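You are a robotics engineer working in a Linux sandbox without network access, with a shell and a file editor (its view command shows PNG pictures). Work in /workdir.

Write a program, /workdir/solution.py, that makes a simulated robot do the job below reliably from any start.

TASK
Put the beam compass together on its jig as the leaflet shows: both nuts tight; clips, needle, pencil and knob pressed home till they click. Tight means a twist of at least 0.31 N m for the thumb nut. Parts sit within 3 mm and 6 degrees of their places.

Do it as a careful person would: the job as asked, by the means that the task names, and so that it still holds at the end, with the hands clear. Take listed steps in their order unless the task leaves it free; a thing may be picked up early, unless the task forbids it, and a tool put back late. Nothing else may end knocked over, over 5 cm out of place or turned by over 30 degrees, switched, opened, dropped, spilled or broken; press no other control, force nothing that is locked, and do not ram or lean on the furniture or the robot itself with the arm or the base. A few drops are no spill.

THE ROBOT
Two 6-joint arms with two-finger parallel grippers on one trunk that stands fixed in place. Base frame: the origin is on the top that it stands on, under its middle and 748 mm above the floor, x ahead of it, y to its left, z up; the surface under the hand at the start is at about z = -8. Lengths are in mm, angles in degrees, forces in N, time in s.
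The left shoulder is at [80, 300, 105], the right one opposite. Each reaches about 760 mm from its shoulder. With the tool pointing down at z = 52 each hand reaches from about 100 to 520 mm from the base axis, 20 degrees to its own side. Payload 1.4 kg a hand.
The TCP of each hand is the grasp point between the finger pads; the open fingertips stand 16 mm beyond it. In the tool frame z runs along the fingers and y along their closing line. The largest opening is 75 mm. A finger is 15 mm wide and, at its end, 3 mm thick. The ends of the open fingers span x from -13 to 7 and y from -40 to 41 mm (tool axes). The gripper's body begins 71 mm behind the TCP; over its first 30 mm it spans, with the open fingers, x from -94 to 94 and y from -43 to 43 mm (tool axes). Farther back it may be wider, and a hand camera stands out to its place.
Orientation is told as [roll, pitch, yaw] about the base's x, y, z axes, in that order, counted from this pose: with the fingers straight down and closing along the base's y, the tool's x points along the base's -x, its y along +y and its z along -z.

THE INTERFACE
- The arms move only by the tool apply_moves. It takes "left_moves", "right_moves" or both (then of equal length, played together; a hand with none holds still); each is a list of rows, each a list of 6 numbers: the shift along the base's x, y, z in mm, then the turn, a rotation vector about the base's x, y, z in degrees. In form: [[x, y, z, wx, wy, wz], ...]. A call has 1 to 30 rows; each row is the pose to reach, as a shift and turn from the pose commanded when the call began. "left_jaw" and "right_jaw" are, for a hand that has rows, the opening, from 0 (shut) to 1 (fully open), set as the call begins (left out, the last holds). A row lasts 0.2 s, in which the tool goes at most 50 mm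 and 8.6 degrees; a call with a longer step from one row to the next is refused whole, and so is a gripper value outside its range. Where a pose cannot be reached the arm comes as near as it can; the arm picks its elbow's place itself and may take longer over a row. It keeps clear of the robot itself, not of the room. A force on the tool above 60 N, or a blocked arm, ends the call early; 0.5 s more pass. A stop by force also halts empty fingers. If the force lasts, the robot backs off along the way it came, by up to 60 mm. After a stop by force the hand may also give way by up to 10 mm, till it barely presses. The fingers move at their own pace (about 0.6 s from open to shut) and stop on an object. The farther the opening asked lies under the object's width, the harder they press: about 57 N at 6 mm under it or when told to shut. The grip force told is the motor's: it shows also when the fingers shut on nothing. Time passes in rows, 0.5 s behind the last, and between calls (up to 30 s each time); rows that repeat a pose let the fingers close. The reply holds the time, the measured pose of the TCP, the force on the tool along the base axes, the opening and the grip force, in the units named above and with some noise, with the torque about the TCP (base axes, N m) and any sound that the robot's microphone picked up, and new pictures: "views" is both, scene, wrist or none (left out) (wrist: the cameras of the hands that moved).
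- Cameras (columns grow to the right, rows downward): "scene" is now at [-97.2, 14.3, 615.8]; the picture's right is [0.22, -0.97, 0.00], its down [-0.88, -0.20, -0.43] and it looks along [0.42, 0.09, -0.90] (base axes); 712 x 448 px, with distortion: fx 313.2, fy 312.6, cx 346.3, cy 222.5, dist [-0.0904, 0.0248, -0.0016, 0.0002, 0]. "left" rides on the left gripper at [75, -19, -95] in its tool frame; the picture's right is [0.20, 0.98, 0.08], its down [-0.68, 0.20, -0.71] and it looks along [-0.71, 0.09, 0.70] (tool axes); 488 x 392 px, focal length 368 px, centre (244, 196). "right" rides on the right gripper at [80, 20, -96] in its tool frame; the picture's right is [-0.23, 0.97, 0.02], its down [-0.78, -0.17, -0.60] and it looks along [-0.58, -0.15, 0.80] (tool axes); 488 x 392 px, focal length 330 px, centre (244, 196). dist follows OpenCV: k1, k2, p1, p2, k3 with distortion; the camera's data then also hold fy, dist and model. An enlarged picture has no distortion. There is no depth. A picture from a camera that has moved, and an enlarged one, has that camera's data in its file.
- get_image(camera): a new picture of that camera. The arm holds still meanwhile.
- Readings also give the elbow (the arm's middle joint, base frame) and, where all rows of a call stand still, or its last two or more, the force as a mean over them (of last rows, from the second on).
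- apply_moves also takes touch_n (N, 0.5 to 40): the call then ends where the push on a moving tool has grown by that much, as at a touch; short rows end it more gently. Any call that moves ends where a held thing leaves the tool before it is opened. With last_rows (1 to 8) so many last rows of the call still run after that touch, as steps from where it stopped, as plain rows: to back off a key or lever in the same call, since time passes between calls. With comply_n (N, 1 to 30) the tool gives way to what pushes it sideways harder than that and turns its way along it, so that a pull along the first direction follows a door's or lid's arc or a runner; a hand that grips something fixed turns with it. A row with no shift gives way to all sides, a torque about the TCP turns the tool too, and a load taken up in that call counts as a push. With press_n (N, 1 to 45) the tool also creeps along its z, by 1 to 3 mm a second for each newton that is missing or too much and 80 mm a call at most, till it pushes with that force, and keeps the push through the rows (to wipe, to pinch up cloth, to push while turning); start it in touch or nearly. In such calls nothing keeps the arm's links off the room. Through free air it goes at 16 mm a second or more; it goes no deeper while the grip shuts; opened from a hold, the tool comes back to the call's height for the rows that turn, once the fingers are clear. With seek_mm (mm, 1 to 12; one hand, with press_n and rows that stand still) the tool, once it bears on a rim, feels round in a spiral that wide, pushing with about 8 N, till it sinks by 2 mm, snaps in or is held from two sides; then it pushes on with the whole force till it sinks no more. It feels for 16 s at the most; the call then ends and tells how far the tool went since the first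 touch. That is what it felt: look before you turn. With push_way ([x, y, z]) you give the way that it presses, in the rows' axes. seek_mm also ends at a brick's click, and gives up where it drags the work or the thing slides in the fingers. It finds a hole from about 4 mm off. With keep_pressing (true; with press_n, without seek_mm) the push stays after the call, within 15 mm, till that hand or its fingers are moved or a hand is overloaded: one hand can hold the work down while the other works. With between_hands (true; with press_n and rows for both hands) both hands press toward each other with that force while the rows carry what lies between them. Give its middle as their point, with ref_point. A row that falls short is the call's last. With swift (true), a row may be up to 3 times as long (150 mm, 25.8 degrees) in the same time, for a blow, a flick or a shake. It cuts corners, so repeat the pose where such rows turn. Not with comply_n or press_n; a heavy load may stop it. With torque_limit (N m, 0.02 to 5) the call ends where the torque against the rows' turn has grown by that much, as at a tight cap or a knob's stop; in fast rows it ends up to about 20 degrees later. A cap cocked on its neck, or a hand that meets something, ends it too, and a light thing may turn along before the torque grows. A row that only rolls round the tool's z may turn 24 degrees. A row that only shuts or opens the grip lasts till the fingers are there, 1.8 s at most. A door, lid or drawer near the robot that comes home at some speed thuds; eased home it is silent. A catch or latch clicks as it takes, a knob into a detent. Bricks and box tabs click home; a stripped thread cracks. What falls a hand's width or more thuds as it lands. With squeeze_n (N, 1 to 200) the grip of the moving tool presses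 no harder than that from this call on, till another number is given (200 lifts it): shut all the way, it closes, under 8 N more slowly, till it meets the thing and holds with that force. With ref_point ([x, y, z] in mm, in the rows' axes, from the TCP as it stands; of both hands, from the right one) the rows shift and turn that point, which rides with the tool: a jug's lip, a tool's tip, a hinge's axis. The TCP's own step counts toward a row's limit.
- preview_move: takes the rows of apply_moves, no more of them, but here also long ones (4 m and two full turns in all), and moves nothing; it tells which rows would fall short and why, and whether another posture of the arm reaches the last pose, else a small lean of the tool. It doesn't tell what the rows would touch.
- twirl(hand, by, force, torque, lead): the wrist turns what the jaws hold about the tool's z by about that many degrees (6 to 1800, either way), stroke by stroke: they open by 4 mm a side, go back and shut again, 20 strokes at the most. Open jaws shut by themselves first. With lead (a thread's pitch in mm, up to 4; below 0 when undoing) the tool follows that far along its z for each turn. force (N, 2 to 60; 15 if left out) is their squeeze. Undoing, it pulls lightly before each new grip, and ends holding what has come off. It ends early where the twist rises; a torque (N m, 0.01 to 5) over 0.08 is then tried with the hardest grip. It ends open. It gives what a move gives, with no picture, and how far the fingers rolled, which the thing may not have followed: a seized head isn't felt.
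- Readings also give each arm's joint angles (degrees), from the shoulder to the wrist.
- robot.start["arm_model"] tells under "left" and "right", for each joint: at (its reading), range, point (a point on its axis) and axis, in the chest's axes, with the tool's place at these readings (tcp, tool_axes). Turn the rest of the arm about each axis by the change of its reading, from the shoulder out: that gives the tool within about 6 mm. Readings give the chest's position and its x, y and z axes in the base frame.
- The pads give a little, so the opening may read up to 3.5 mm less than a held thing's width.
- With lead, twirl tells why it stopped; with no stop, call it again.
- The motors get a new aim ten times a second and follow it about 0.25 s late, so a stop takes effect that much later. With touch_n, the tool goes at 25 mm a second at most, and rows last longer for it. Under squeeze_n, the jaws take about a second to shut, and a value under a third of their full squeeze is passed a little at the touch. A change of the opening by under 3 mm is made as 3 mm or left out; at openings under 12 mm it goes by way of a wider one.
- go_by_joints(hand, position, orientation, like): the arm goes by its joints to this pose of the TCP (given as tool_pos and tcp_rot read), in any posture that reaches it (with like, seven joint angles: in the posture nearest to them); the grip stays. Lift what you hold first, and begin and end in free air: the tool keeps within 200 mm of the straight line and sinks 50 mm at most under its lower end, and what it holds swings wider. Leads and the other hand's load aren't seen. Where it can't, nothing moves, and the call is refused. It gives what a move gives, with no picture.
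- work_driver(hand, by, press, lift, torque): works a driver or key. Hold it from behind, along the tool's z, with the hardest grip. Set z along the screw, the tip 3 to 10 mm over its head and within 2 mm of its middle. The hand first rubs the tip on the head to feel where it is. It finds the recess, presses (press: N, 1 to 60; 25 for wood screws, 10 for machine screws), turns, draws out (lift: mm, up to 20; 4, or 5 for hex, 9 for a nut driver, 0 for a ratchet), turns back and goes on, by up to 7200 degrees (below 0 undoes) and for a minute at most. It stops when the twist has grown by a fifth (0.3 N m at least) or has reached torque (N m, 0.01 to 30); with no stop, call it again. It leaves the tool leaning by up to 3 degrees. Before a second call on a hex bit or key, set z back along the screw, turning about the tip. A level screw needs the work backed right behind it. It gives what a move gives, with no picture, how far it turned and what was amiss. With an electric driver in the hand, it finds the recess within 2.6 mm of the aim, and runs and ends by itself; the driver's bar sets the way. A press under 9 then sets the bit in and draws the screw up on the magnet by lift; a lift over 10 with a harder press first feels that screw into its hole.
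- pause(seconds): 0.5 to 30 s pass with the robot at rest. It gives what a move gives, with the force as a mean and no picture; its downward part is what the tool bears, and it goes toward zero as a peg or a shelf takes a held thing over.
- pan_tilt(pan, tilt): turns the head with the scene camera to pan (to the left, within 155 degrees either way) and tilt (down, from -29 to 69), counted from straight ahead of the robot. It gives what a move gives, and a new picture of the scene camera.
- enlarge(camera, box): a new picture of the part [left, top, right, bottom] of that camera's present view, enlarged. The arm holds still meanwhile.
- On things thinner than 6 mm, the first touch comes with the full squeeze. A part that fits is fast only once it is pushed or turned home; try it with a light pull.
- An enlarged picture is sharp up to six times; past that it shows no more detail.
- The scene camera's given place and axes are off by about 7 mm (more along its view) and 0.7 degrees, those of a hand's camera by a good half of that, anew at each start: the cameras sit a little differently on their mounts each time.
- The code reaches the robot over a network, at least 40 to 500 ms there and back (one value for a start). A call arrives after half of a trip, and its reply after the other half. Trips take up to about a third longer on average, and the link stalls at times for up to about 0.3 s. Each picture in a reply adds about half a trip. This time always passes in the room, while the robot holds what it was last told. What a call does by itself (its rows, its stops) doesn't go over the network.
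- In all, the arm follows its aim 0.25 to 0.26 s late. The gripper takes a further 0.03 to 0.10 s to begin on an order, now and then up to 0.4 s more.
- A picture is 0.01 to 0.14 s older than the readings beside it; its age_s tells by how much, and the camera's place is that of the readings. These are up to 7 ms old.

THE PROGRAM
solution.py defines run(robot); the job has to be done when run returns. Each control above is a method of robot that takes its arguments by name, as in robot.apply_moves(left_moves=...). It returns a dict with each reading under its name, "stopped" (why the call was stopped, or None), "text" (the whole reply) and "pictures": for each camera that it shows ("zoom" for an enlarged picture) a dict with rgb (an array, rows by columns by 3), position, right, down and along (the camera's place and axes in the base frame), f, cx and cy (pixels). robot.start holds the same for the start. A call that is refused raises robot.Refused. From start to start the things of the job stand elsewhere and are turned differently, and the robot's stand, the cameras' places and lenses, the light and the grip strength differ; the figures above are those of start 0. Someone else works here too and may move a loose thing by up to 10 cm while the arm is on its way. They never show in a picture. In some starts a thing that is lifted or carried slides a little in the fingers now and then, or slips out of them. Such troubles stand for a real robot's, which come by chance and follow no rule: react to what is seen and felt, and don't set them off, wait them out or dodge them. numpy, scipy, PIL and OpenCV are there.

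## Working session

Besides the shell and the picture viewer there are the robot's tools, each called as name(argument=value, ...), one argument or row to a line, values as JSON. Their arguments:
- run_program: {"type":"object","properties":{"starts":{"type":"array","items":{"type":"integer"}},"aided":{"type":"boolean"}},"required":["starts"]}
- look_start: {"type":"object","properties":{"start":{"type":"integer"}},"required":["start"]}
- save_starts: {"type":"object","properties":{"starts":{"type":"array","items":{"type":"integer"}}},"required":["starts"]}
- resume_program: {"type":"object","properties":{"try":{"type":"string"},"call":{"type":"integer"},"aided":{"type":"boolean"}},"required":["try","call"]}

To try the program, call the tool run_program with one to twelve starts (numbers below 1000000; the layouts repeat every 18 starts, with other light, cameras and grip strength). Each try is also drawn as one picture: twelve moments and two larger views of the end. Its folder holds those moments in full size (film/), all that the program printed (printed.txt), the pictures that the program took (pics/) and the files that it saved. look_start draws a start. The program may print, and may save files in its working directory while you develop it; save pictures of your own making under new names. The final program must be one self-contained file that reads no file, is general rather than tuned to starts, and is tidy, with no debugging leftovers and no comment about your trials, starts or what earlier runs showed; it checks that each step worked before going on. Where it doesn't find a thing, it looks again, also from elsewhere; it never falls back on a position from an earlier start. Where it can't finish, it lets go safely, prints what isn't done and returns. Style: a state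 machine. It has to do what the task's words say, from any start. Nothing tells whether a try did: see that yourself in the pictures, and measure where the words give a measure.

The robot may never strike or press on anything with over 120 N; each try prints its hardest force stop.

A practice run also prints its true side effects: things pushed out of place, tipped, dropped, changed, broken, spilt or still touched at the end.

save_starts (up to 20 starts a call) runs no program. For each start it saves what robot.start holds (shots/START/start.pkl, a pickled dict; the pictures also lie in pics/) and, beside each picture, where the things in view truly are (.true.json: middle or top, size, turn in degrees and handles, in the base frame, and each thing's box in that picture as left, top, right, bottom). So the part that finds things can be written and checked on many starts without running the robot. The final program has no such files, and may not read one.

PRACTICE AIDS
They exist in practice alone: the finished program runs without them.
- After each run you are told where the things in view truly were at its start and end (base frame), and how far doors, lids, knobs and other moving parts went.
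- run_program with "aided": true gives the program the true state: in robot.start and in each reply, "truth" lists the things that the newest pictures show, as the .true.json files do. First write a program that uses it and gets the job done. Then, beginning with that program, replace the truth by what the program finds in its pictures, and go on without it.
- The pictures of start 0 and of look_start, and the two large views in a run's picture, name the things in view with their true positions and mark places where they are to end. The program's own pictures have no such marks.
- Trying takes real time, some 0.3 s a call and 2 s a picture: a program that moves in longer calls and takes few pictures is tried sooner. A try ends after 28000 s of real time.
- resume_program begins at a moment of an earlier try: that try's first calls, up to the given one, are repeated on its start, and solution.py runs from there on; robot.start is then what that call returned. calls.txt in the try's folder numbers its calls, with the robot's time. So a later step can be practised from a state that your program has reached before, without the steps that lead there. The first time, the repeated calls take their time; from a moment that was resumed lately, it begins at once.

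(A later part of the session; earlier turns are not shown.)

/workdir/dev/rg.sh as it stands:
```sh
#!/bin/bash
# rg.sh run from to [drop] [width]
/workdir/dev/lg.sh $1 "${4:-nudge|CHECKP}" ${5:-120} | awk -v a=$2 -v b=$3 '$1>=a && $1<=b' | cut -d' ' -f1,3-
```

```bash
cd /workdir && cat src/h_planner.py; dev/rg.sh 049:191 735 800 '^$' 200 | head -120
```

```text
# --------------------------------------------------------------------------- choosing a grasp

PITCHES = np.arange(-180, 180, 7.5)
SKEWS = list(itertools.product((0, -18, 18), (0, -15, 15, -30, 30, -42, 42), (0, 3.5)))
RELEASE_TILTS = (0, -8, 8, -15, 15)
STOPOVER_SPOTS = [(x, -44, 21.8) for x in (-120, 0, 120)] + [(x, 100, 0) for x in (-110, 0, 110)] + [(0, -125, 0)]
STOPOVER_COST = 6
KEPT_OFF_THE_FEET = (((-38, 0, -80), 137), ((80, 0, -120), 85))
PRESSING_SAG = 6
STRETCHED_ELBOW = -35
UNSURVEYED = Shape([box((150, 400), 300, (0, 60), "paper")], spacing=100)


@dataclass
class Move:
    """A hand takes a thing, with its tool at a pose that counts from the thing, and brings it to the target.

    There it does what the ending names, after which the thing has the pose of the place."""
    hand: str
    tool: np.ndarray
    width: float
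    opening: float
    standoff: float
    cost: float
    target: np.ndarray = None
    place: np.ndarray = None
    ending: str = "insert"


@dataclass
class Options:
    """Tool poses, by variant and grip, for taking or giving a thing at one place, with the costs for each hand.

    splays: how much wider the thing is in each variant, where the jaws come at it askew."""
    tools: np.ndarray
    costs: np.ndarray
    splays: np.ndarray
    leeway: np.ndarray
    spares: tuple = (20, 13, 8)
    neighbours: list = None
    openings: dict = field(default_factory=dict)

    def __post_init__(self):
        self.least = self.costs.min(axis=1)

    def charge(self, index, costs):
        self.costs[index] = costs
        self.least = self.costs.min(axis=1)


@lru_cache
def grips_of(kind, scale):
    """Tool poses in the thing's frame; of each the width between the fingers, the way back that clears it, and its flaw."""
    found = []
    for grip, side, pitch in itertools.product(kind.grips, (-1, 1), PITCHES):
        along = rotation(grip.axis * pitch) @ (-Z if abs(grip.axis[2]) < 0.5 else Y)
        depth = grip.reach * scale - FINGERTIP - 2.5 * abs(math.sin(pitch * math.pi / 90))
        tool = frame(np.array(grip.point) * scale + along * depth,
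                     np.c_[np.cross(side * grip.axis, along), side * grip.axis, along])
        inside = carry(inverse(tool), thinned(kind.shape.points, 200) * scale)
        standoff = FINGERTIP - inside[np.abs(inside[:, 0]) < 25, 2].min()
        if standoff < 55:
            found.append((tool, grip.width * scale, standoff + 6, grip.flaw))
    return [np.array(column) for column in zip(*found)]


def cheapest_route(taking, giving, toll):
    """The cost of up to four moves, and (role, hand, place, grip) of both ends of each; role 0 takes, 1 gives.

    Costs go by hand, place and grip. Place 0 is the start for taking and the goal for giving."""
    onward, levels = np.r_[0, np.full(giving.shape[1] - 1, np.inf)], []
    for _ in range(4):
        holding = giving + onward[:, None]
        lying = taking + holding.min(axis=1, keepdims=True)
        onward, levels = np.r_[0, lying.min(axis=(0, 2))[1:] + toll], [(lying, holding), *levels]
    total, place, route = lying[:, 0].min(), 0, []
    for lying, holding in levels:
        side, grip = np.unravel_index(lying[:, place].argmin(), lying[:, place].shape)
        route.append((0, side, place, grip))
        place = holding[side, :, grip].argmin()
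        route.append((1, side, place, grip))
        if place == 0:
            break
    return total, route


class Planner:
    """Finds grasps on one thing that bring it to a goal, if need be by way of stopovers or of the other hand."""

    def __init__(self, room, thing, lift=0, shunned=()):
        self.room, self.belief, self.thing, self.lift, self.shunned = room, room.belief, thing, lift, shunned
        self.pose, self.twins = self.belief.pose(thing), twins_of(thing.kind, self.belief.scale)
        self.grips, self.widths, self.standoffs, self.flaws = grips_of(thing.kind, round(self.belief.scale, 2))
        self.present = np.zeros(len(self.grips), bool)
        self.obstacles = room.obstacles(None, [thing], with_arm=False)
        for board in (each for each in self.belief.located() if each.kind.fittings):
            middle = self.belief.pose(board)[:3, 3]
            beyond = frame(middle, Z * math.copysign(90, middle[1] - room.table()[1, 3]))
            if UNSURVEYED.clearance(carry(inverse(beyond), room.eyes.corners(thing))).min() > 35:
                self.obstacles.append((UNSURVEYED, beyond, 1))

    def add_present_grip(self):
        grip = inverse(self.thing.pose)
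        like = np.abs(self.twins[:, None] @ self.grips - grip)[..., :3].sum(axis=(2, 3)).min(axis=0).argmin()
        self.grips, self.present = np.vstack([self.grips, [grip]]), np.r_[self.present, True]
        self.widths, self.standoffs = (np.r_[each, each[like]] for each in (self.widths, self.standoffs))
        self.flaws = np.r_[self.flaws, 0]

    def strain(self, hand, tools, grips):
        """A cost of each tool pose, endless unless the arm also reaches it lifted and drawn back."""
        poses = np.array([tools] * 3)
        poses[1, :, 2, 3] += self.lift
        poses[2, :, :3, 3] -= tools[:, :3, 2] * self.standoffs[grips, None]
        joints, margins = self.belief.joints_to_reach(hand, poses)
        margin = (margins - np.maximum(STRETCHED_ELBOW - joints[..., 2], 0) / 6).min(axis=0)
        lean = np.degrees(np.arccos(np.clip(-tools[:, 2, 2], -1, 1)))
        cost = np.minimum(lean / 25, 2) * lean / 25 + (np.maximum(14 - margin, 0) / 7) ** 2
        cost += (joints[0, :, 5] / 100) ** 2 + (joints[0, :, 4] / 45) ** 4
        cost += ((self.grips[grips] @ (0, 0, FINGERTIP, 1))[:, 0] / 25) ** 2 + self.flaws[grips]
        cost += 12 * np.maximum(tools[:, 2] @ self.room.eyes.mount[hand][:, 2] + 0.35, 0)
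        for foot, (point, radius) in itertools.product(ARM_FOOT.values(), KEPT_OFF_THE_FEET):
            room = np.linalg.norm((tools[:, :3] @ (*point, 1) - foot)[:, :2], axis=1) - radius
            cost += np.where(room > 0, (np.maximum(24 - room, 0) / 7) ** 2, np.inf)
        for failed_hand, failed in self.shunned:
            cost += (failed_hand == hand) * 8 * np.exp(-np.sum((joints[0] - failed) ** 2, axis=1) / 25 ** 2)
        return np.where(margin > 3 * ~self.present[grips], cost, np.inf)

    def options(self, poses, extras=0, skews=SKEWS[:1], leeway=0.1, **limits):
        """The options where the thing has one of these poses. A skewed grip is turned and drawn back at the tips."""
        skewed = np.array([frame(Z * (13 - back), (lean, 0, roll)) @ frame(-Z * 13) for lean, roll, back in skews])
        tools = (poses[:, None] @ self.grips @ skewed[:, None, None]).reshape(-1, len(self.grips), 4, 4)
        extras = (np.square(skews) @ (0.008, 0.004, 0.14))[:, None] + extras + np.zeros(len(poses))
        upright = -tools[..., 2, 2] > np.where(tools[..., 2, 3] < 50, 0.55, -0.15)
        costs, (variants, grips) = np.full((2, *upright.shape), np.inf), np.nonzero(upright)
        for cost, hand in zip(costs, HANDS):
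            cost[upright] = self.strain(hand, tools[upright], grips) + extras.flat[variants]
        splays = np.repeat([min(abs(roll) / 4, 7) for _, roll, _ in skews], len(poses))
        return Options(tools, costs, splays, np.maximum(leeway, 3.5 * self.present), **limits)

    def weigh_crowding(self, options, side):
        """Adds the nearness of other things to one hand's costs, with the best opening for each option.

        A wide leeway holds only for the end of the way in."""
        hand, costs = HANDS[side], options.costs[side]
        index = np.nonzero(costs < max(32, costs.min() + 15))
        joints, widths = self.belief.joints_to_reach(hand, options.tools[index])[0], self.widths[index[1]]
        leeway, best, openings = options.leeway[index[1]], np.full(len(joints), np.inf), np.zeros(len(joints))

        def gaps_with(jaws, hopeful, back=0):
            gaps = np.full(len(joints), -100.0)
            for some in (hopeful[k:k + 200] for k in range(0, len(hopeful), 200)):
                probes = self.room.hand_probes(hand, jaws[some]) - (0, 0, back, 0)
                gaps[some] = self.room.gaps(hand, joints[some], probes, self.obstacles, 5)
            return gaps

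        gaps = shut = gaps_with(widths, np.arange(len(joints)))
        for spare in options.spares[::-1]:
            jaws = widths + options.splays[index[0]] + spare
            gaps = np.minimum(gaps_with(jaws, np.flatnonzero(0.5 - gaps < leeway)), shut)
            cost = np.minimum((np.maximum(5 - gaps, 0) / 2.5) ** 2, 4) + (options.spares[0] - spare) / 10
            cost += np.where(0.5 - gaps < leeway, 8 * np.maximum(0.5 - gaps, 0) / leeway, np.inf)
            deep = np.flatnonzero((gaps < -1.5) & (cost < best))
            cost[deep[gaps_with(jaws, deep, 15)[deep] < -1.5]] = np.inf
            best, openings = np.minimum(cost, best), np.where(cost < best, jaws, openings)
        if len(joints):
            best += 5 * (self.room.sight(hand, joints, options.tools[index][:, :3] @ (0, 0, 12, 1), self.obstacles) < 0)
        if options.neighbours and len(joints):
            gaps = self.room.gaps(hand, joints, self.room.hand_probes(hand, openings), options.neighbours, 28)
            best += (np.maximum(28 - gaps, 0) / 14) ** 3
        crowding, options.openings[side] = np.full(costs.shape, np.inf), np.zeros(costs.shape)
        crowding[index], options.openings[side][index] = best, openings
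        options.charge(side, costs + crowding)

    def move(self, options, side, grip, *rest):
        variant = options.costs[side, :, grip].argmin()
        return Move(HANDS[side], inverse(self.pose) @ options.tools[variant, grip], self.widths[grip],
                    options.openings[side][variant, grip], self.standoffs[grip], *rest)

    def free_spots(self):
        """Poses in which the thing can stand on the jig's base or on the table by it, and whether that is the dark base."""
        kind, scale, jig = self.thing.kind, self.belief.scale, self.room.table()
        ups = (self.pose @ self.twins)[:, 2, :3] * kind.stubby
        rests = [(turn, span) for turn, span in kind.rests if turn in kind.stands or max(ups @ rotation(turn)[2]) > 0.9]
        for spot, (turn, span) in itertools.product(np.array(STOPOVER_SPOTS), rests):
            for yaw in range(0, span, 30):
                pose = jig @ kind.resting(turn, yaw, spot * scale, scale)
                points = carry(pose, thinned(kind.shape.points, 100) * scale)
                if self.room.distances(points + 9 * Z, self.obstacles, 9).min() > 8:
                    yield pose, spot[2] > 0

    def stopovers(self):
        """(pose, ending, options to take, options to give). A stubby thing rights itself when let go at a tilt."""
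        kind, corners = self.thing.kind, self.thing.kind.shape.corners * self.belief.scale
        for pose, dark in self.free_spots():
            giving = taking = self.options(pose @ self.twins, dark * kind.stubby)
            if kind.stubby and pose[2, 2] > 0.9:
                poses = np.vstack([pose @ self.twins @ frame(turn=Y * tilt) for tilt in RELEASE_TILTS])
                poses[:, 2, 3] -= (corners @ poses[:, 2, :3].T).min(axis=0)
                giving = self.options(poses, np.repeat(np.abs(RELEASE_TILTS) / 8, len(self.twins)), spares=(11,))
            yield pose, "set_down", taking, giving

    def handovers(self):
        """Stopovers in the air, where the hands lean away from each other. Only the beam has room for both."""
        for ahead, yaw, roll in itertools.product((300, 360) * (self.thing.kind is BEAM), (-20, 0, 20), (-45, 45)):
            pose = frame((ahead, 0, 190), Z * yaw) @ frame(turn=X * roll)
            giving, taking = self.options(pose @ self.twins), self.options(pose @ self.twins)
            for options, side in ((giving, int(roll < 0)), (taking, int(roll > 0))):
                options.charge(1 - side, np.inf)
                options.charge((side, options.tools[..., 1, 2] * (2 * side - 1) < 0.5), np.inf)
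            yield pose, "hand_over", taking, giving

    def search(self, places, toll, reachable):
        """The first move of the cheapest route, or None. Crowding is weighed only where a route leads."""
        poses, endings, *roles = zip(*places)
        while True:
            total, route = cheapest_route(*(np.stack([each.least for each in role], axis=1) for role in roles), toll)
            if total == np.inf:
                return None
            ends = [(roles[role][place], side, grip) for role, side, place, grip in route]
            unweighed = [(options, side) for options, side, _ in ends if side not in options.openings]
            if unweighed:
                self.weigh_crowding(*unweighed[0])
                continue
            for options, side, grip in ends[int(self.present[ends[0][2]]):2]:
                variant = options.costs[side, :, grip].argmin()
                if not reachable(HANDS[side], options.tools[variant, grip]):
                    options.charge((side, variant, grip), np.inf)
                    break
            else:
                move, place = self.move(*ends[0], total), route[1][2]
                move.target = options.tools[variant, grip] @ inverse(move.tool)
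                move.place, move.ending = poses[place], endings[place]
                return move

    def first_move(self, goal, screwed, leeway, stops, reachable, giver=None):
        """How to begin bringing the thing to its goal, or None.

        The leeway allows for doubt about where it lies. A giver holds the thing out for the other hand."""
        holder = self.thing.carrier if self.thing.carrier in HANDS and not giver else None
        if holder:
            self.add_present_grip()

        def start(skews):
            options = self.options(self.pose @ self.twins, 0, skews, leeway=leeway)
            if holder:
                options.charge(..., np.inf)
                options.charge((HANDS.index(holder), 0, -1), 0)
                options.openings = dict.fromkeys((0, 1), np.zeros(options.costs.shape[1:]))
            if giver:
                options.charge(HANDS.index(giver), np.inf)
                options.neighbours = [(shape, pose, 1) for shape, pose in self.room.eyes.body(giver)]
            return options

        end = self.options(goal @ self.twins, spares=(9,))
        if screwed:
            end.charge((..., np.abs(end.tools[..., 2, 0] + 0.19) > np.where(self.present, 0.33, 0.2)), np.inf)
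            end.charge(..., end.costs + 10 * np.isinf(end.costs).mean(axis=1, keepdims=True) - 6)
        toll = STOPOVER_COST * (1 + stops)
        move = self.search([(goal, "insert", start(SKEWS[:1]), end)], toll, reachable)
        if move is None or move.cost > toll + 3:
            first = goal, "insert", start(SKEWS if self.thing.kind.stubby and not holder else SKEWS[:1]), end
            move = self.search([first, *self.stopovers(), *self.handovers()], toll, reachable)
        return move

    def sliding_move(self, goal, reachable):
        """A move that takes the thing to the goal's spot without turning the hand, or None."""
        here, there = (self.options(frame(pose[:3, 3], self.pose[:3, :3]) @ self.twins) for pose in (self.pose, goal))
        here.charge(..., here.costs + there.costs)
        return self.search([(goal, "slide", here, here)], 0, reachable)

    def pushing_grips(self, hand, neighbours=(), spares=(20, 13)):
        """Clearly different grips on the seated thing, the best for pushing down first, well off the neighbours."""
        self.pose = moved(self.belief.pose(self.thing), -Z * PRESSING_SAG)
        options, side = self.options(self.pose @ self.twins, spares=spares, neighbours=neighbours), HANDS.index(hand)
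        frames = link_frames(hand, self.belief.joints_to_reach(hand, options.tools)[0])
        levers = np.cross(joint_axes(frames), frames[..., 6:, :3, 3] - frames[..., :6, :3, 3])[..., 3:5, 2]
        options.charge(side, options.costs[side] + np.sum((levers / 85) ** 4, axis=-1))
        self.weigh_crowding(options, side)
        moves = []
        while len(moves) < 6 and options.least[side].min() < np.inf:
            moves.append(self.move(options, side, options.least[side].argmin(), options.least[side].min()))
            alike = np.sum(options.tools[..., :3, :3] * (self.pose @ moves[-1].tool)[:3, :3], axis=(2, 3)) > 2.88
            options.charge((side, alike), np.inf)
        if not moves:
            raise Trouble(f"the {hand} hand finds no grip on the {self.thing.name}")
        return moves
738 see right jig True [0.81 e0.82 b0.82 c1.00 sh0.29 su2] d 0.6mm 0.2deg
738 see right beam board True [0.95 e0.96 b0.96 c1.00 sh0.45 su5] d 1.9mm 0.2deg
738 see right pencil head True [0.74 e0.75 b0.75 c1.00 sh0.44 su3] d 0.5mm 0.1deg
738 see right pencil True [0.79 e0.81 b0.82 c0.94 sh0.63 su0] d 1.0mm 0.4deg
738 see right clip 1 True [0.81 e0.82 b0.82 c1.00 sh0.46 su1] d 0.2mm 0.1deg
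738 see right clip 2 None d 0.0mm 0.0deg
738 see right beam True [0.69 e0.78 b0.80 c0.76 sh0.10 su3] d 0.5mm 0.0deg
739 see right needle True [0.78 e0.84 b0.86 c0.86 sh0.65 su6] d 0.3mm 0.2deg
739 exam settle needle [0.1 -0.1 -0.3]
739 PLAN needle right slide cost 1.6 open 33 lean 8/8 cpu 0.5
741 PLAN needle right slide cost 1.4 open 33 lean 8/8 cpu 0.2
741 CHECKPOINT take needle cpu 105
744 see right jig True [0.83 e0.85 b0.85 c1.00 sh0.28 su4] d 1.2mm 0.1deg
744 see right beam board True [0.96 e0.97 b0.97 c1.00 sh0.45 su2] d 0.9mm 0.1deg
744 see right pencil head True [0.74 e0.74 b0.74 c1.00 sh0.44 su1] d 0.1mm 0.1deg
744 see right pencil True [0.80 e0.83 b0.84 c0.94 sh0.64 su0] d 0.4mm 0.0deg
744 see right clip 1 True [0.76 e0.76 b0.76 c1.00 sh0.60 su1] d 0.1mm 0.1deg
744 see right clip 2 None d 0.0mm 0.0deg
744 see right beam True [0.62 e0.74 b0.78 c0.61 sh0.06 su0] [0.59 e0.69 b0.73 c0.66 sh0.06 su1] d 0.1mm 0.0deg
745 see right needle True [0.81 e0.86 b0.87 c0.87 sh0.62 su1] d 0.2mm 0.0deg
747 see right needle True [0.80 e0.84 b0.85 c0.89 sh0.65 su1] d 0.6mm 0.2deg
747 miss [0.27 0.4 0.04 0.11 0.16 0.12] F [-0.1 -0.4 -1]
747 aim 1 0.2
749 see right needle True [0.81 e0.84 b0.85 c0.92 sh0.63 su1] d 0.5mm 0.1deg
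749 miss [0.55 0.72 0.46 -0.23 -0.1 0.06] F [-0.3 0.3 0]
749 aim 1 0.5
756 see scene beam board False [0.08 e0.10 b0.10 c0.77 sh0.62 su1] [0.09 e0.11 b0.11 c0.77 sh0.61 su1] d 0.0mm 0.0deg
756 CHECKPOINT choose_step clip 2 cpu 105
757 see scene jig True [0.83 e0.86 b0.88 c0.93 sh0.64 su1] d 0.0mm 0.0deg
758 see scene clip 2 False [-0.04 e0.04 b0.08 c0.12 sh1.00 su1] [0.00 e0.17 b0.21 c0.68 sh1.00 su28] d 0.0mm 0.0deg
766 exam scene clip 2 0.76 [174 -111 11] up [0 0 -1]
767 exam scene clip 2 0.16 [287 -201 25] up [-0.3 0.2 0.9]
768 exam scene clip 2 0.11 [203 -199 15] up [0 1 0.1]
769 exam scene clip 2 0.12 [226 229 14] up [-0.5 0.9 0.2]
770 exam scene clip 2 0 [264 -122 29] up [0 0 1]
770 see scene clip 2 True [0.76 e0.76 b0.76 c1.00 sh1.00 su0] d 0.1mm 0.0deg
775 see right jig True [0.65 e0.80 b0.80 c1.00 sh0.30 su46] [0.76 e0.81 b0.81 c1.00 sh0.30 su14] d 9.1mm 1.4deg
775 see right beam board False [0.09 e0.19 b0.21 c0.62 sh0.46 su24] [0.15 e0.25 b0.26 c0.76 sh0.33 su27] d 0.0mm 0.0deg
775 see right pencil head True [0.73 e0.74 b0.74 c1.00 sh0.54 su3] d 0.3mm 0.3deg
775 see right pad 2 True [0.82 e0.85 b0.85 c0.99 sh0.38 su7] d 0.7mm 0.9deg
775 see right clip 1 True [0.77 e0.79 b0.79 c1.00 sh0.79 su8] d 0.5mm 0.4deg
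776 exam right clip 2 0 [174 -111 11] up [0 0 -1]
778 exam right clip 2 0.18 [192 -115 14] up [-0.9 0 0.3]
781 exam left clip 2 0.72 [175 -108 8] up [0 0 -1]
781 see left clip 2 True [0.72 e0.75 b0.75 c1.00 sh1.00 su0] d 0.0mm 0.0deg
781 exam settle clip 2 [0.1 0.1 -0.3]
781 PLAN clip 2 right set_down cost 46.4 open 44 lean 52/37 cpu 17.4
784 PLAN clip 2 right set_down cost 46.9 open 44 lean 52/37 cpu 12.5
784 CHECKPOINT take clip 2 cpu 139
787 see right jig True [0.62 e0.66 b0.67 c0.98 sh0.41 su12] [0.67 e0.68 b0.69 c0.99 sh0.41 su3] d 4.9mm 0.7deg
787 see right beam board False [0.15 e0.20 b0.21 c0.78 sh0.61 su10] [0.16 e0.20 b0.21 c0.79 sh0.60 su8] d 0.0mm 0.0deg
787 see right pencil head True [0.87 e0.88 b0.88 c0.99 sh0.23 su0] d 0.1mm 0.1deg
787 see right pad 2 True [0.72 e0.73 b0.73 c0.97 sh0.21 su0] d 0.1mm 0.1deg
787 see right clip 1 True [0.80 e0.80 b0.80 c1.00 sh0.62 su1] d 0.1mm 0.2deg
787 see right beam True [0.72 e0.76 b0.77 c0.94 sh0.35 su8] d 0.7mm 0.2deg
788 see right clip 2 True [0.67 e0.73 b0.73 c0.93 sh0.92 su2] d 0.6mm 0.6deg
790 see right clip 2 True [0.02 e0.19 b0.20 c0.52 sh1.00 su4] [0.68 e0.74 b0.74 c0.92 sh0.93 su12] d 9.8mm 0.9deg
790 miss [35.21 -15.87 4.84 2.42 6.29 -3.36] F [-0.4 -9.2 13.3]
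792 see right clip 2 True [0.57 e0.67 b0.67 c0.91 sh0.91 su26] [0.70 e0.73 b0.73 c0.91 sh0.91 su1] d 3.4mm 0.7deg
792 miss [35.9 -15.59 3.96 1.5 7.33 -3.22] F [2.5 -10.9 16.6]
794 see right clip 2 True [0.39 e0.62 b0.62 c0.91 sh0.91 su69] [0.67 e0.70 b0.71 c0.91 sh0.91 su2] d 4.3mm 0.9deg
794 miss [36.38 -15.71 3.48 0.98 7.68 -3.98] F [-2 -8.1 15.1]
796 see right clip 2 True [0.56 e0.64 b0.64 c0.90 sh0.91 su19] [0.68 e0.71 b0.71 c0.90 sh0.91 su1] d 2.9mm 1.0deg
796 miss [35.95 -16.55 3.28 0.93 7.95 -3.43] F [-3.6 -8.4 14.9]
796 aim 4 18.0
796 TROUBLE take the right hand does not get into place
796 CHECKPOINT recover clip 2 cpu 140
```

```bash
cd /workdir && sed -n 748,757p runs/049_start191/calls.txt | cut -c1-420; ls runs/049_start191; ls runs/049_start191/pics | wc -l; cat exp/t2.py; python3 exp/t2.py 049_start191 'board|leaflet|jig|needle|pencil' | head -60
```

```text
748 1278.5 s apply_moves
749 1278.8 s enlarge
750 1280.3 s apply_moves
751 1282.0 s apply_moves
752 1287.2 s apply_moves
753 1292.2 s apply_moves
754 1293.5 s apply_moves
755 1297.1 s apply_moves
756 1297.3 s enlarge
757 1297.8 s enlarge
calls.txt
ck
film
film.png
lags.txt
log.txt
ov
pics
printed.txt
solution.py
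1402
exec(open('/workdir/dev/off.py').read())
r=sys.argv[1]; seen={}
for c in sorted(int(f[:-4]) for f in os.listdir(rundir(r)+'/ck')):
    J=load(r,c)
    for k,v in Dev.truth.items():
        if re.search(sys.argv[2],k[0]) and k[1][2]<70 and all(length(np.subtract(k[1],p))>6 for p in seen.get(k[0],[])):
            seen.setdefault(k[0],[]).append(k[1]); print(c,J.state.name,J.step.part,J.hand.name,k,v['tilt'])
4 CHOOSE_STEP needle head left ('needle head', (405.0, 287.0, 37.0)) 0
4 CHOOSE_STEP needle head left ('pencil head', (362.0, 369.0, 37.0)) 0
4 CHOOSE_STEP needle head left ('head board', (331.0, 300.0, 8.0)) 0
4 CHOOSE_STEP needle head left ('beam board', (300.0, -238.0, 34.0)) 0
90 CHOOSE_STEP needle head left ('compass jig', (272.0, 26.0, 46.0)) 0
140 CARRY needle head left ('needle head', (403.0, 287.0, 50.0)) 1
185 CARRY pencil head left ('pencil head', (361.0, 369.0, 52.0)) 1
756 CHOOSE_STEP clip 2 right ('beam board', (323.0, -257.0, 34.0)) 0
756 CHOOSE_STEP clip 2 right ('beam board', (327.0, -271.0, 37.0)) 1
756 CHOOSE_STEP clip 2 right ('holder pencil', (240.0, -200.0, 16.0)) 90
756 CHOOSE_STEP clip 2 right ('beam board', (289.0, -227.0, 34.0)) 0
784 TAKE clip 2 right ('holder pencil', (213.0, -189.0, 15.0)) 90
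784 TAKE clip 2 right ('beam board', (259.0, -213.0, 34.0)) 0
796 RECOVER clip 2 right ('holder pencil', (212.0, -181.0, 15.0)) 90
796 RECOVER clip 2 right ('beam board', (257.0, -207.0, 34.0)) 0
796 RECOVER clip 2 right ('compass jig', (275.0, 33.0, 46.0)) 0
796 RECOVER clip 2 right ('holder pencil', (214.0, -175.0, 15.0)) 90
796 RECOVER clip 2 right ('beam board', (258.0, -201.0, 34.0)) 0
796 RECOVER clip 2 right ('compass jig', (277.0, 39.0, 46.0)) 0
921 CARRY clip 2 right ('compass jig', (278.0, 50.0, 46.0)) 0
944 TAKE clip 2 right ('holder pencil', (208.0, -174.0, 15.0)) 90
1101 CHOOSE_STEP needle right ('holder pencil', (241.0, -181.0, 15.0)) 90
1101 CHOOSE_STEP needle right ('beam board', (287.0, -210.0, 34.0)) 0
```

```bash
cd /workdir && cat dev/full.py | head -150; cat dev/mk.sh
```

```text
def main(robot):
    global QUIET
    Job(robot).run(); QUIET=False
#!/bin/bash
# usage: dev/mk.sh script.py [RESUME path]
cd /workdir; (cat src/*.py dev/harness.py; echo "RESUME='$2'"; cat $1) > solution.py; python3 -m py_compile solution.py
for d in runs/*; do n=${d#runs/}; [[ ${n:0:3} > 011 ]] && [ -n "$(find $d -maxdepth 0 -mmin +400)" ] && rm -rf $d/pics; done; true
```

```bash
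cd /workdir && cat dev/harness.py | cut -c1-220; grep -E '^(750|751|752|753|754|755) ' runs/049_start191/lags.txt | cut -c1-400
```

```text
# ===================== development harness (not part of the final program)
import pickle, os, sys, time, traceback, re
np.set_printoptions(precision=2, suppress=True, linewidth=200)
class Dev: calls=0; file=None; link=None; truth={}; last=None; job=None
def log(*a):
    if Dev.file is None: Dev.file=open('log.txt','w',buffering=1)
    print(f"{Dev.calls} {Dev.link.reading['time_s'] if Dev.link else 0:.0f}s",*a,file=Dev.file)
_call=Link.call
def call(self,name,**k):
    Dev.link=self; Dev.calls+=1
    try: r=_call(self,name,**k)
    except Trouble as e: log('REFUSED',e); raise
    for t in r.get('truth') or []: Dev.truth[t['name'],tuple(t.get('centre',()))]=dict(t,call=Dev.calls)
    if name=='preview_move' and 'short' in r['text']: log('  preview',r['text'][:330].replace('\n',' | '))
    if name not in('enlarge','get_image','preview_move'):
        extra=[l for l in r['text'].split('\n') if l and not re.match(r'(time_s|left_|right_|chest|head pan|truth|stops so far|.*joints allow)',l)]
        if r['stopped'] or (extra and name!='pan_tilt') or name in('twirl',) or 'sound' in r: log('  CALL',name,{a:b for a,b in k.items() if 'moves' not in a},' | '.join(extra)[:400])
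    return r
Link.call=call
_sight=Eyes.sight
def sight(self,pic,t,*a):
    s=_sight(self,pic,t,*a); Dev.sights=getattr(Dev,'sights',[])[-3:]+[s]; return s
Eyes.sight=sight
_observe=Eyes.observe
def observe(self,pic,t,*a):
    Dev.sights=[]; B=self.belief; M0,S0=B.relative(self.viewer(pic),t); D0=B.doubt(S0); r=_observe(self,pic,t,*a); M,_=B.relative(self.viewer(pic),t)
    d=step_between(M0,M)
    log('   see',pic.camera,t.name,r,' '.join(f'[{s.score:.2f} e{s.edges:.2f} b{s.bare_edges:.2f} c{s.colour:.2f} sh{s.share:.2f} su{s.surprise:.0f}]' for s in Dev.sights if s),f'd {length(d[:3]):.1f}mm {length(d[3:]):.1
    if DUMP: 
        os.makedirs('dump',exist_ok=True); sh={id(v):k for k,v in _shared().items()}
        pickle.dump(dict(camera=pic.camera,white=pic.white,f=pic.focal,c=pic.centre+.5,jpg=cv2.imencode('.jpg',pic.rgb[...,::-1],[1,95,cv2.IMWRITE_JPEG_SAMPLING_FACTOR,cv2.IMWRITE_JPEG_SAMPLING_FACTOR_444])[1],kind=sh[id
            screens=[(_shapes()[id(a)],b,c) for a,b,c in self.screens(pic,t,M0)]),open(f'dump/{Dev.calls:04d}_{t.name.replace(" ","")}.pkl','wb'))
    if OVERLAYS:
        if not hasattr(pic,'ov'): pic.ov=pic.rgb.copy(); pic.n=Dev.calls
        o=Outline(pic,t.kind.shape,M,self.screens(pic,t,M),600); q=np.round(o.pixels).astype(int)
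        for dx,dy in((0,0),(1,0),(0,1),(1,1)): pic.ov[q[:,1]+dy,q[:,0]+dx]=(0,255,0) if r else (255,0,255)
        os.makedirs('ov',exist_ok=True); cv2.imwrite(f'ov/{pic.n:04d}.jpg',pic.ov[...,::-1])
    return r
Eyes.observe=observe
OVERLAYS=True; DUMP=False
def _shapes(): return {**{id(v.shape):k+'.shape' for k,v in globals().items() if isinstance(v,Kind)},**{id(v):f'FINGERS[{k}]' for k,v in FINGERS.items()},**{id(v):f'ARM_BODY[{k}]' for k,v in ARM_BODY.items()},id(CAMERA_B
def _shared(): return {k:v for k,v in globals().items() if isinstance(v,(Kind,Shape)) or (isinstance(v,type) and v.__module__==Kind.__module__)}
def checkpoint(job,tag):
    ids={id(v):k for k,v in _shared().items()}; ids[id(job.link.robot)]='robot'; ids[id(job.finder.tiles)]='tiles'
    class P(pickle.Pickler):
        def persistent_id(s,o): return ids.get(id(o))
    os.makedirs('ck',exist_ok=True)
    with open(f'ck/{Dev.calls}.pkl','wb') as f: P(f).dump((job,Dev.calls,Dev.truth))
    log('CHECKPOINT',tag,f'cpu {time.process_time():.0f}')
def restore(path,robot):
    class U(pickle.Unpickler):
        def persistent_load(s,k): return robot if k=='robot' else {} if k=='tiles' else globals()[k]
    job,Dev.calls,Dev.truth=U(open(path,'rb')).load(); Dev.link=job.link
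    if 'hand' not in job.__dict__: job.hand=job.hands[job.move.hand if job.move else 'left']
    job.__dict__.setdefault('upright',False); job.assembly.board=job.things['beam board']
    if int(re.search(r'runs/(\d+)',path)[1])<39:
        for h in job.hands.values(): h.arm.lags={w:FRICTION_LAG.copy() for w in(-1,1)}
    b=job.things['head board']
    if not b.kind.fittings:
        a,c=b.kind.shape.high[:2]; b.kind=head_board_kind(min(a,c),max(a,c))
        if a>c: b.pose=b.pose@frame(turn=Z*90); job.belief.placed={}
    return job
def photo(job,cam,point,border,tag=''):
    p=job.eyes.snap(cam,np.array(point,float),border); os.makedirs('ov',exist_ok=True); cv2.imwrite(f'ov/{Dev.calls:04d}.jpg',p.rgb[...,::-1]); log('photo',cam,tag)
def watcher(J,hand,point,dist=260):
    v=J.hands[hand].viewpoints(point,dist); cams=J.belief.frames(hand,v)[:,6]@J.eyes.mount[hand]; other=J.hands[HANDS[hand=='left']].arm.pose[:3,3]
    d=np.linalg.norm(J.belief.frames(hand,v)[:,6,:2,3]-other[:2],axis=1)-0.5*cams[:,2,3]; J.hands[hand].arm.travel(v[d.argmax()],75)
def run(robot):
    try: main(robot)
    except Exception: log('\n'.join(l for l in traceback.format_exc().split('\n') if not l.startswith('    '))); print('crashed')
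    log('END cpu',round(time.process_time()))
    if QUIET: robot.pan_tilt(pan=0,tilt=-29)
QUIET=True
def aim(self,look,miss,allowed,tries,*a):
    def m():
        s,p=miss(); ax=unit(allowed.T); log('  miss',ax@s,'F',self.link.force(self.name)); Dev.n+=1; return s,p
    Dev.n=0; r=_aim(self,look,m,allowed,tries,*a)
    if tries>5 or r>1: log(' aim',Dev.n,round(r,1))
    return r
_aim=Hand.aim; Hand.aim=aim
def _wrap(name):
    f=getattr(Job,name)
    def g(J):
        if name in('choose_step','insert','press','brace','screw','recover','set_down','hand_over','carry','inspect','take'): checkpoint(J,name+(' '+J.step.part if J.todo else ''))
        t=time.process_time(); step=J.step if J.todo else None
        try: r=f(J)
        except Trouble as e:
            log('TROUBLE',name,e)
            if len(J.attempt.setbacks)>=MAXTROUBLE: raise RuntimeError('too many')
            raise
        if name=='survey': log('SURVEY',round(J.belief.scale,3),*[f"{t.name}{carry(J.belief.pose(t),t.kind.shape.middle).round() if t.located else ' MISSING'}" for t in J.things.values()])
        if name=='stand_up' and not J.upright: log('STOOD UP',J.hand.name,round(J.move.cost,1))
        if name=='inspect':
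            for s in STEPS: log('FINAL',s.part,J.assembly.offset(s).round(1))
        if name in('plan','approach','brace','press','hand_over') and J.move: m=J.move; log('PLAN',step.part,m.hand,m.ending,f'cost {m.cost:.1f} open {m.opening:.0f} lean {angle_between((J.belief.pose(J.part)@m.tool)[:3,
        if name in('insert','verify','place'): log(name.upper(),step.part,J.assembly.offset(step).round(1))
        return r
    g.__name__=name; setattr(Job,name,g)
MAXTROUBLE=7
def examine(self,c,t,p):
    r=_examine(self,c,t,p); log('  exam',c,t.name,round(r[0],2),carry(r[1],t.kind.shape.middle).round(),'up',r[1][2,:3].round(1)); return r
_examine=Finder.examine; Finder.examine=examine
for _s in State:
    if _s.value and hasattr(Job,_s.value): _wrap(_s.value)
def wind(self,step,g):
    a=self.arm.joints[5]; h=self.assembly.height(step); r=_wind(self,step,g); log(' wind',round(h,1),round(a-self.arm.joints[5]),r); return r
_wind=Hand.wind; Hand.wind=wind
def push(self,q,f):
    p=self.pose; r=_push(self,q,f); log('  push',self.hand[0],f.round(),'F',self.link.force(self.hand).round(),self.link.moment(self.hand).round(1),'d',step_between(p,self.pose).round(1),self.link.clicked); return r
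_push=Arm.push; Arm.push=push
def dip(self,point,depth,*a):
    z=self.pose[2,3]; _dip(self,point,depth,*a); log(' dip',round(depth,1),round(z-self.pose[2,3],1),self.link.force(self.hand))
_dip=Arm.dip; Arm.dip=dip
def nudge(self,steps):
    q=self.motors.copy(); _nudge(self,steps); log('  nudge',steps,'got',self.motors-q)
_nudge=Arm.nudge; Arm.nudge=nudge
def follow(self,way,pace,*a,**k):
    q=self.joints.copy(); lags={w:l.copy() for w,l in self.lags.items()}; _follow(self,way,pace,*a,**k)
    if k.get('free',True):
        with open('lags.txt','a') as f: print(*np.r_[HANDS.index(self.hand),pace,self.joints,joint_loads(self.hand,self.joints),self.ways,way[-1]-(way[-2] if len(way)>1 else q),np.where(self.ways>0,lags[1],lags[-1])+(way
_follow=Arm.follow; Arm.follow=follow
def settle(self,t):
    p=self.belief.pose(t)[:3,3].copy(); _settle(self,t); log('  exam settle',t.name,(self.belief.pose(t)[:3,3]-p).round(1))
def watch(self,step,*c):
    r=_watch(self,step,*c)
    if sys._getframe(1).f_code.co_name=='tipped': log(' tipped',self.offset(step).round(1))
    return r
_watch=Assembly.watch; Assembly.watch=watch
_settle=Finder.settle; Finder.settle=settle
```

```bash
cd /workdir && cat src/c_parts.py | sed -n 1,222p
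```

```text
# --------------------------------------------------------------------------- the kit, in mm at its nominal size

UPRIGHT = (0, 0, 0)
HOLDER_SEATS = [(-47.3, -117.1, 12), (3.2, -117.1, 12)]


def with_mirror(axis, *solids):
    return [*solids, *(solid.mirrored(axis) for solid in solids)]


def slab(xs, ys, zs, paint):
    """A board with eased upper edges."""
    return Solid([rectangle(xs, ys, zs[0]), rectangle(xs, ys, zs[1] - 0.85),
                  rectangle(xs - 0.85, (ys[0] + 0.85, ys[1] - 0.85), zs[1])], paint, rounded=True)


def jig_shape():
    solids = [slab(149.8, (-69.7, 39.5), (6.2, 21.8), "walnut")]
    solids += with_mirror(X, Solid([rectangle((130.7, 143.1), 9.9, 21.8), rectangle((130.7, 143.1), 9.9, 84),
                                    rectangle((135, 143.1), 9.9, 88)], "pine"))
    for x, paint in ((-75, "blue"), (75, "orange")):
        rim = (56.2, 63.2)
        solids += [box((x - 17.9, x + 17.9), 17.9, (21.8, 56.2), "pine"),
                   box((x - 17.9, x - 12.42), 12.42, rim, paint), box((x + 12.42, x + 17.9), 12.42, rim, paint),
                   *with_mirror(Y, box((x - 17.9, x + 17.9), (12.42, 17.9), rim, paint))]
    return Shape(solids, spacing=1.2)


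def head_shape(paint):
    def prong_ring(radius, z):
        angles = np.linspace(math.asin(3.2 / radius), math.pi - math.asin(3.2 / radius), 9)
        return np.c_[radius * np.cos(angles), radius * np.sin(angles), np.full(9, z)]

    prong = Solid([prong_ring(8.9, 21.5), prong_ring(8.9, 52.8), prong_ring(7.85, 55)], paint)
    return Shape([box(12, 12, (0, 21.5), paint), *with_mirror(Y, prong), box(5.9, (-25, -12), (9.4, 21.5), paint),
                  turned([(8.92, 3.2), (8.92, 21.5)], paint, (0, -30.1))],
                 [(circle(4.7, 21.5, (0, -30.1)), Z)], spacing=1)


def beam_shape():
    return Shape([box(130, 3, (0, 11.75), "steel"), box(104.5, 3, (11.75, 16), "steel"),
                  *with_mirror(X, box((119.45, 130), 3, (11.75, 16), "steel"))], spacing=0.8, most_per_edge=160)


def pad_shape():
    return Shape([box(9.15, 2.93, (0, 7.26), "brass"), *with_mirror(X, box((9.15, 16), 7, (0, 7.26), "brass"))],
                 spacing=0.7)


def nut_shape():
    return Shape([turned([(16, 0), (16, 14)], "black", sides=32)],
                 [(circle(9.33, 14, sides=32), Z), (circle(9.33, 0, sides=32), -Z)], spacing=0.8)


def clip_shape():
    leg = Solid([rectangle(7, (4.46, 8), 0), rectangle(7, (3.26, 8), 1.2), rectangle(7, (3.26, 8), 10.1)], "red")
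    return Shape([box(6.6, 7.8, (10.1, 19.8), "red"), *with_mirror(Y, leg)], spacing=0.7)


def sleeve(paint):
    return turned([(6, 52.6), (6, 95.6), (5, 96.6)], paint)


def needle_shape():
    return Shape([turned([(0.2, 0), (1.1, 11)], "mirror"), turned([(1.1, 11), (3.5, 18.8), (3.5, 52.6)], "mirror"),
                  sleeve("steel"), turned([(3.5, 96.6), (3.5, 107.4), (2.3, 108.6)], "steel")], spacing=1)


def pencil_shape():
    return Shape([turned([(0.2, 0), (3.4, 18.8)], "mirror"), turned([(3.4, 18.8), (3.4, 52.6)], "purple"), sleeve("brass"),
                  turned([(3.4, 96.6), (3.4, 118.5)], "purple")], spacing=1)


def knob_shape():
    return Shape([turned([(9.1, 0), (9.1, 12.9)], "brown"),
                  turned([(8.8, 12.9), (12, 16.1), (12, 24.2), (10, 27.8), (0.5, 29.5)], "brown", rounded=True)],
                 [(circle(4.7, 0), -Z)], spacing=0.8)


@dataclass
class Grip:
    """The jaws close along the axis on a point of a thing, and the fingertips reach so far beyond it.

    The flaw is the cost of a grip that holds less well."""
    point: tuple
    axis: np.ndarray
    width: float
    reach: float
    flaw: float = 0


@dataclass(eq=False)
class Kind:
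    """What is known of a sort of thing.

    rests: (turn, span) for each way in which it can lie, the span being the yaw after which it looks the same.
    twins: turns about its middle that leave it looking the same; a round thing also may spin about its z.
    stands: the turns in which it may be set down.
    crown: the piece that still shows when it stands in a holder.
    fittings: what stands on a board, drawn generously where its place varies.
    flat: its grips are on flat faces. stubby: it is about as long as wide, so that the jaws may close on it askew.
    """
    shape: Shape
    rests: list
    grips: list = field(default_factory=list)
    twins: list = field(default_factory=list)
    stands: tuple = (UPRIGHT,)
    crown: Shape = None
    fittings: Shape = None
    round: bool = False
    flat: bool = False
    stubby: bool = False
    scaled: bool = True

    def leanings(self):
        """The rests, and each of them propped up on one side."""
        tilt, rests = min(18, 450 / self.shape.radius), list(self.rests)
        for turn, span in self.rests:
            axes = {1: [X], 180: [X, Y], 360: [X, Y, -X, -Y]}[span] if self.grips else []
            rests += [(rotation_vector(rotation(axis * tilt) @ rotation(turn)), 360) for axis in axes]
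        return rests

    def resting(self, turn, yaw, spot, size):
        """The pose in which the thing, so turned, has its middle over the spot and its lowest point at that height."""
        axes = rotation(Z * yaw) @ rotation(turn)
        offset = axes @ self.shape.middle * (1, 1, 0) + Z * (self.shape.corners @ axes[2]).min()
        return frame(np.asarray(spot) - offset * size, axes)


def twins_of(kind, scale):
    middle = frame(kind.shape.middle * scale)
    turns = [frame(turn=Z * spin) @ frame(turn=turn)
             for turn in (UPRIGHT, *kind.twins) for spin in (range(0, 360, 15) if kind.round else (0,))]
    return np.array([middle @ turn @ inverse(middle) for turn in turns])


def nearest_twin(kind, pose, reference, scale):
    """Of the poses that look the same as this one, the one that is turned most like the reference."""
    middle, twins = frame(kind.shape.middle * scale), []
    for turn in (UPRIGHT, *kind.twins):
        twin = pose @ middle @ frame(turn=turn) @ inverse(middle)
        seen = twin[:3, :3].T @ reference[:3, :3]
        spin = math.degrees(math.atan2(seen[1, 0] - seen[0, 1], seen[0, 0] + seen[1, 1]))
        twins.append(twin @ frame(turn=Z * spin * kind.round))
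    return max(twins, key=lambda twin: np.sum(twin[:3, :3] * reference[:3, :3]))


def head_kind(paint):
    grips = [Grip((0, 0, 42), rotation(Z * yaw) @ Y, 17.8, 12) for yaw in range(-60, 61, 15)]
    grips += [Grip((0, 0, 42), X, 16.6, 12), Grip((0, 0, 15), X, 24, 6)]
    rests = [(UPRIGHT, 360), ((0, 90, 0), 360), ((0, -90, 0), 360), ((-92, 0, 0), 360), ((140, 0, 0), 360)]
    return Kind(head_shape(paint), rests, grips)


def pin_kind(shape):
    return Kind(shape, [(UPRIGHT, 1), ((90, 0, 0), 360)], [Grip((0, 0, 80), Y, 12, 10), Grip((0, 0, 80), Y, 12, 4, 2.5)],
                stands=((90, 0, 0),), crown=Shape(shape.solids[-2:], spacing=1), round=True)


def beam_board_kind():
    holders = [turned([(10.8, 8), (10.8, 64)], "pine", seat[:2]) for seat in HOLDER_SEATS]
    bores = [(circle(4.7, 64, seat[:2]), Z) for seat in HOLDER_SEATS]
    cradles = with_mirror(Y, box((36, 62), (75, 102), (8, 17), "pine"), box((36, 45), (75, 102), (17, 26), "pine"),
                          box((53, 62), (75, 102), (17, 26), "pine"))
    return Kind(Shape([slab(75, (-142.5, 142.5), (1, 8), "pine"), *holders], bores, spacing=1.5), [(UPRIGHT, 360)],
                fittings=Shape(holders + cradles, spacing=20))


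def head_board_kind(across, along):
    pad_rests = with_mirror(X, box((across / 2 - 11, across / 2 + 12), 11, (8, 16), "pine"))
    return Kind(Shape([slab(across, (-along, along), (1, 8), "pine")]), [(UPRIGHT, 180)],
                fittings=Shape(pad_rests, spacing=20))


JIG = Kind(jig_shape(), [(UPRIGHT, 360)])
BEAM_BOARD, HEAD_BOARD = beam_board_kind(), head_board_kind(75, 107)
LEAFLET = Kind(Shape([box(210, 148.5, (-3, 0), "paper")], spacing=5), [((60, 0, 0), 360)], scaled=False)
NEEDLE_HEAD, PENCIL_HEAD = head_kind("blue"), head_kind("orange")
BEAM = Kind(beam_shape(), [(UPRIGHT, 180), ((90, 0, 0), 360)],
            [Grip((x, 0, 9), Y, 6, 6.5) for x in range(-54, 55, 18)]
            + [Grip((x, 0, 8), Z, 16, 2, 2) for x in (-80, -65, -35, 35, 65, 80)], [(0, 0, 180)], flat=True)
PAD = Kind(pad_shape(), [(UPRIGHT, 180), ((90, 0, 0), 180)], [Grip((0, 0, 4.5), X, 32, 3.5)],
           [(0, 0, 180), (0, 180, 0), (180, 0, 0)], flat=True)
NUT = Kind(nut_shape(), [(UPRIGHT, 1), ((30, 0, 0), 360), ((90, 0, 0), 180)], [Grip((0, 0, 8), Y, 32, 5.5)],
           [(180, 0, 0)], round=True)
CLIP = Kind(clip_shape(), [((0, 90, 0), 360), ((90, 0, 0), 360), (UPRIGHT, 180), ((180, 0, 0), 180)],
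            [Grip((0, 0, 13), Y, 16, 4), Grip((0, 0, 14), X, 14, 3), Grip((0, 0, 10), Z, 20, 5, 2),
             Grip((0, 0, 3), Y, 16, 3.5, 3)], [(0, 0, 180)], (UPRIGHT, (0, 90, 0)), flat=True, stubby=True)
NEEDLE, PENCIL = pin_kind(needle_shape()), pin_kind(pencil_shape())
KNOB = Kind(knob_shape(), [((84, 0, 0), 360), (UPRIGHT, 1), ((180, 0, 0), 1)], [Grip((0, 0, 20), Y, 24, 7)],
            stands=(UPRIGHT, (84, 0, 0)), round=True, stubby=True)


# --------------------------------------------------------------------------- the robot's own body

FINGER_SECTIONS = (((-84, 6.3), (4.6, 28.6), -71), ((-54.75, 6.2), (2.57, 18.9), -39.5),
                   ((-29.5, 5.9), (0.61, 7.53), -11.55), ((-6.15, 5.84), (-0.2, 2.98), 14.5),
                   ((-4.6, 5), (0.5, 2.2), 15.8))
FINGERTIP, WIDEST_OPENING = 16.0, 75.0


def finger_solids(opening, side):
    rings = [(np.array(rectangle(*section)) + Y * opening / 2) * (1, side, 1) for section in FINGER_SECTIONS]
    return [Solid(pair, "black", rounded=True) for pair in zip(rings, rings[1:])]


FINGERS = {side: Shape(finger_solids(0, side), spacing=20) for side in (-1, 1)}
CAMERA_BODY = Shape([box(17, 17, (-30, -1), "black")], spacing=20)
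ARM_BODY = {
    1: Shape([box(40, 40, (-30, 300), "paper")], spacing=50),
    2: Shape([box((-30, 275), 38, (15, 95), "paper")], spacing=50),
    3: Shape([box((-35, 70), 35, (-105, 30), "black"), box((70, 103), 28, (-100, -46), "black")], spacing=50),
    6: Shape([box((-94, 14), 43, (-101, -71), "black"), turned([(33, -185), (33, -101)], "black", (-44, 0))],
             spacing=50),
}
ARM_PROBES = {2: np.array([(x, 0, 60, 48) for x in (60, 120, 180, 245)]),
              3: np.array([(20, 0, -65, 58), (82, 0, -72, 33)])}
MAST = Shape([turned([(55, -20), (55, 20)], "black", (20, 0)), box((-60, 48), 28, (0, 130), "black"),
              box((-220, 5), 28, (130, 700), "black")], spacing=100)
PEDESTAL = Shape([turned([(48, -125), (48, 43)], "black"), box(38, 102, (-125, -93), "black")], spacing=100)
```

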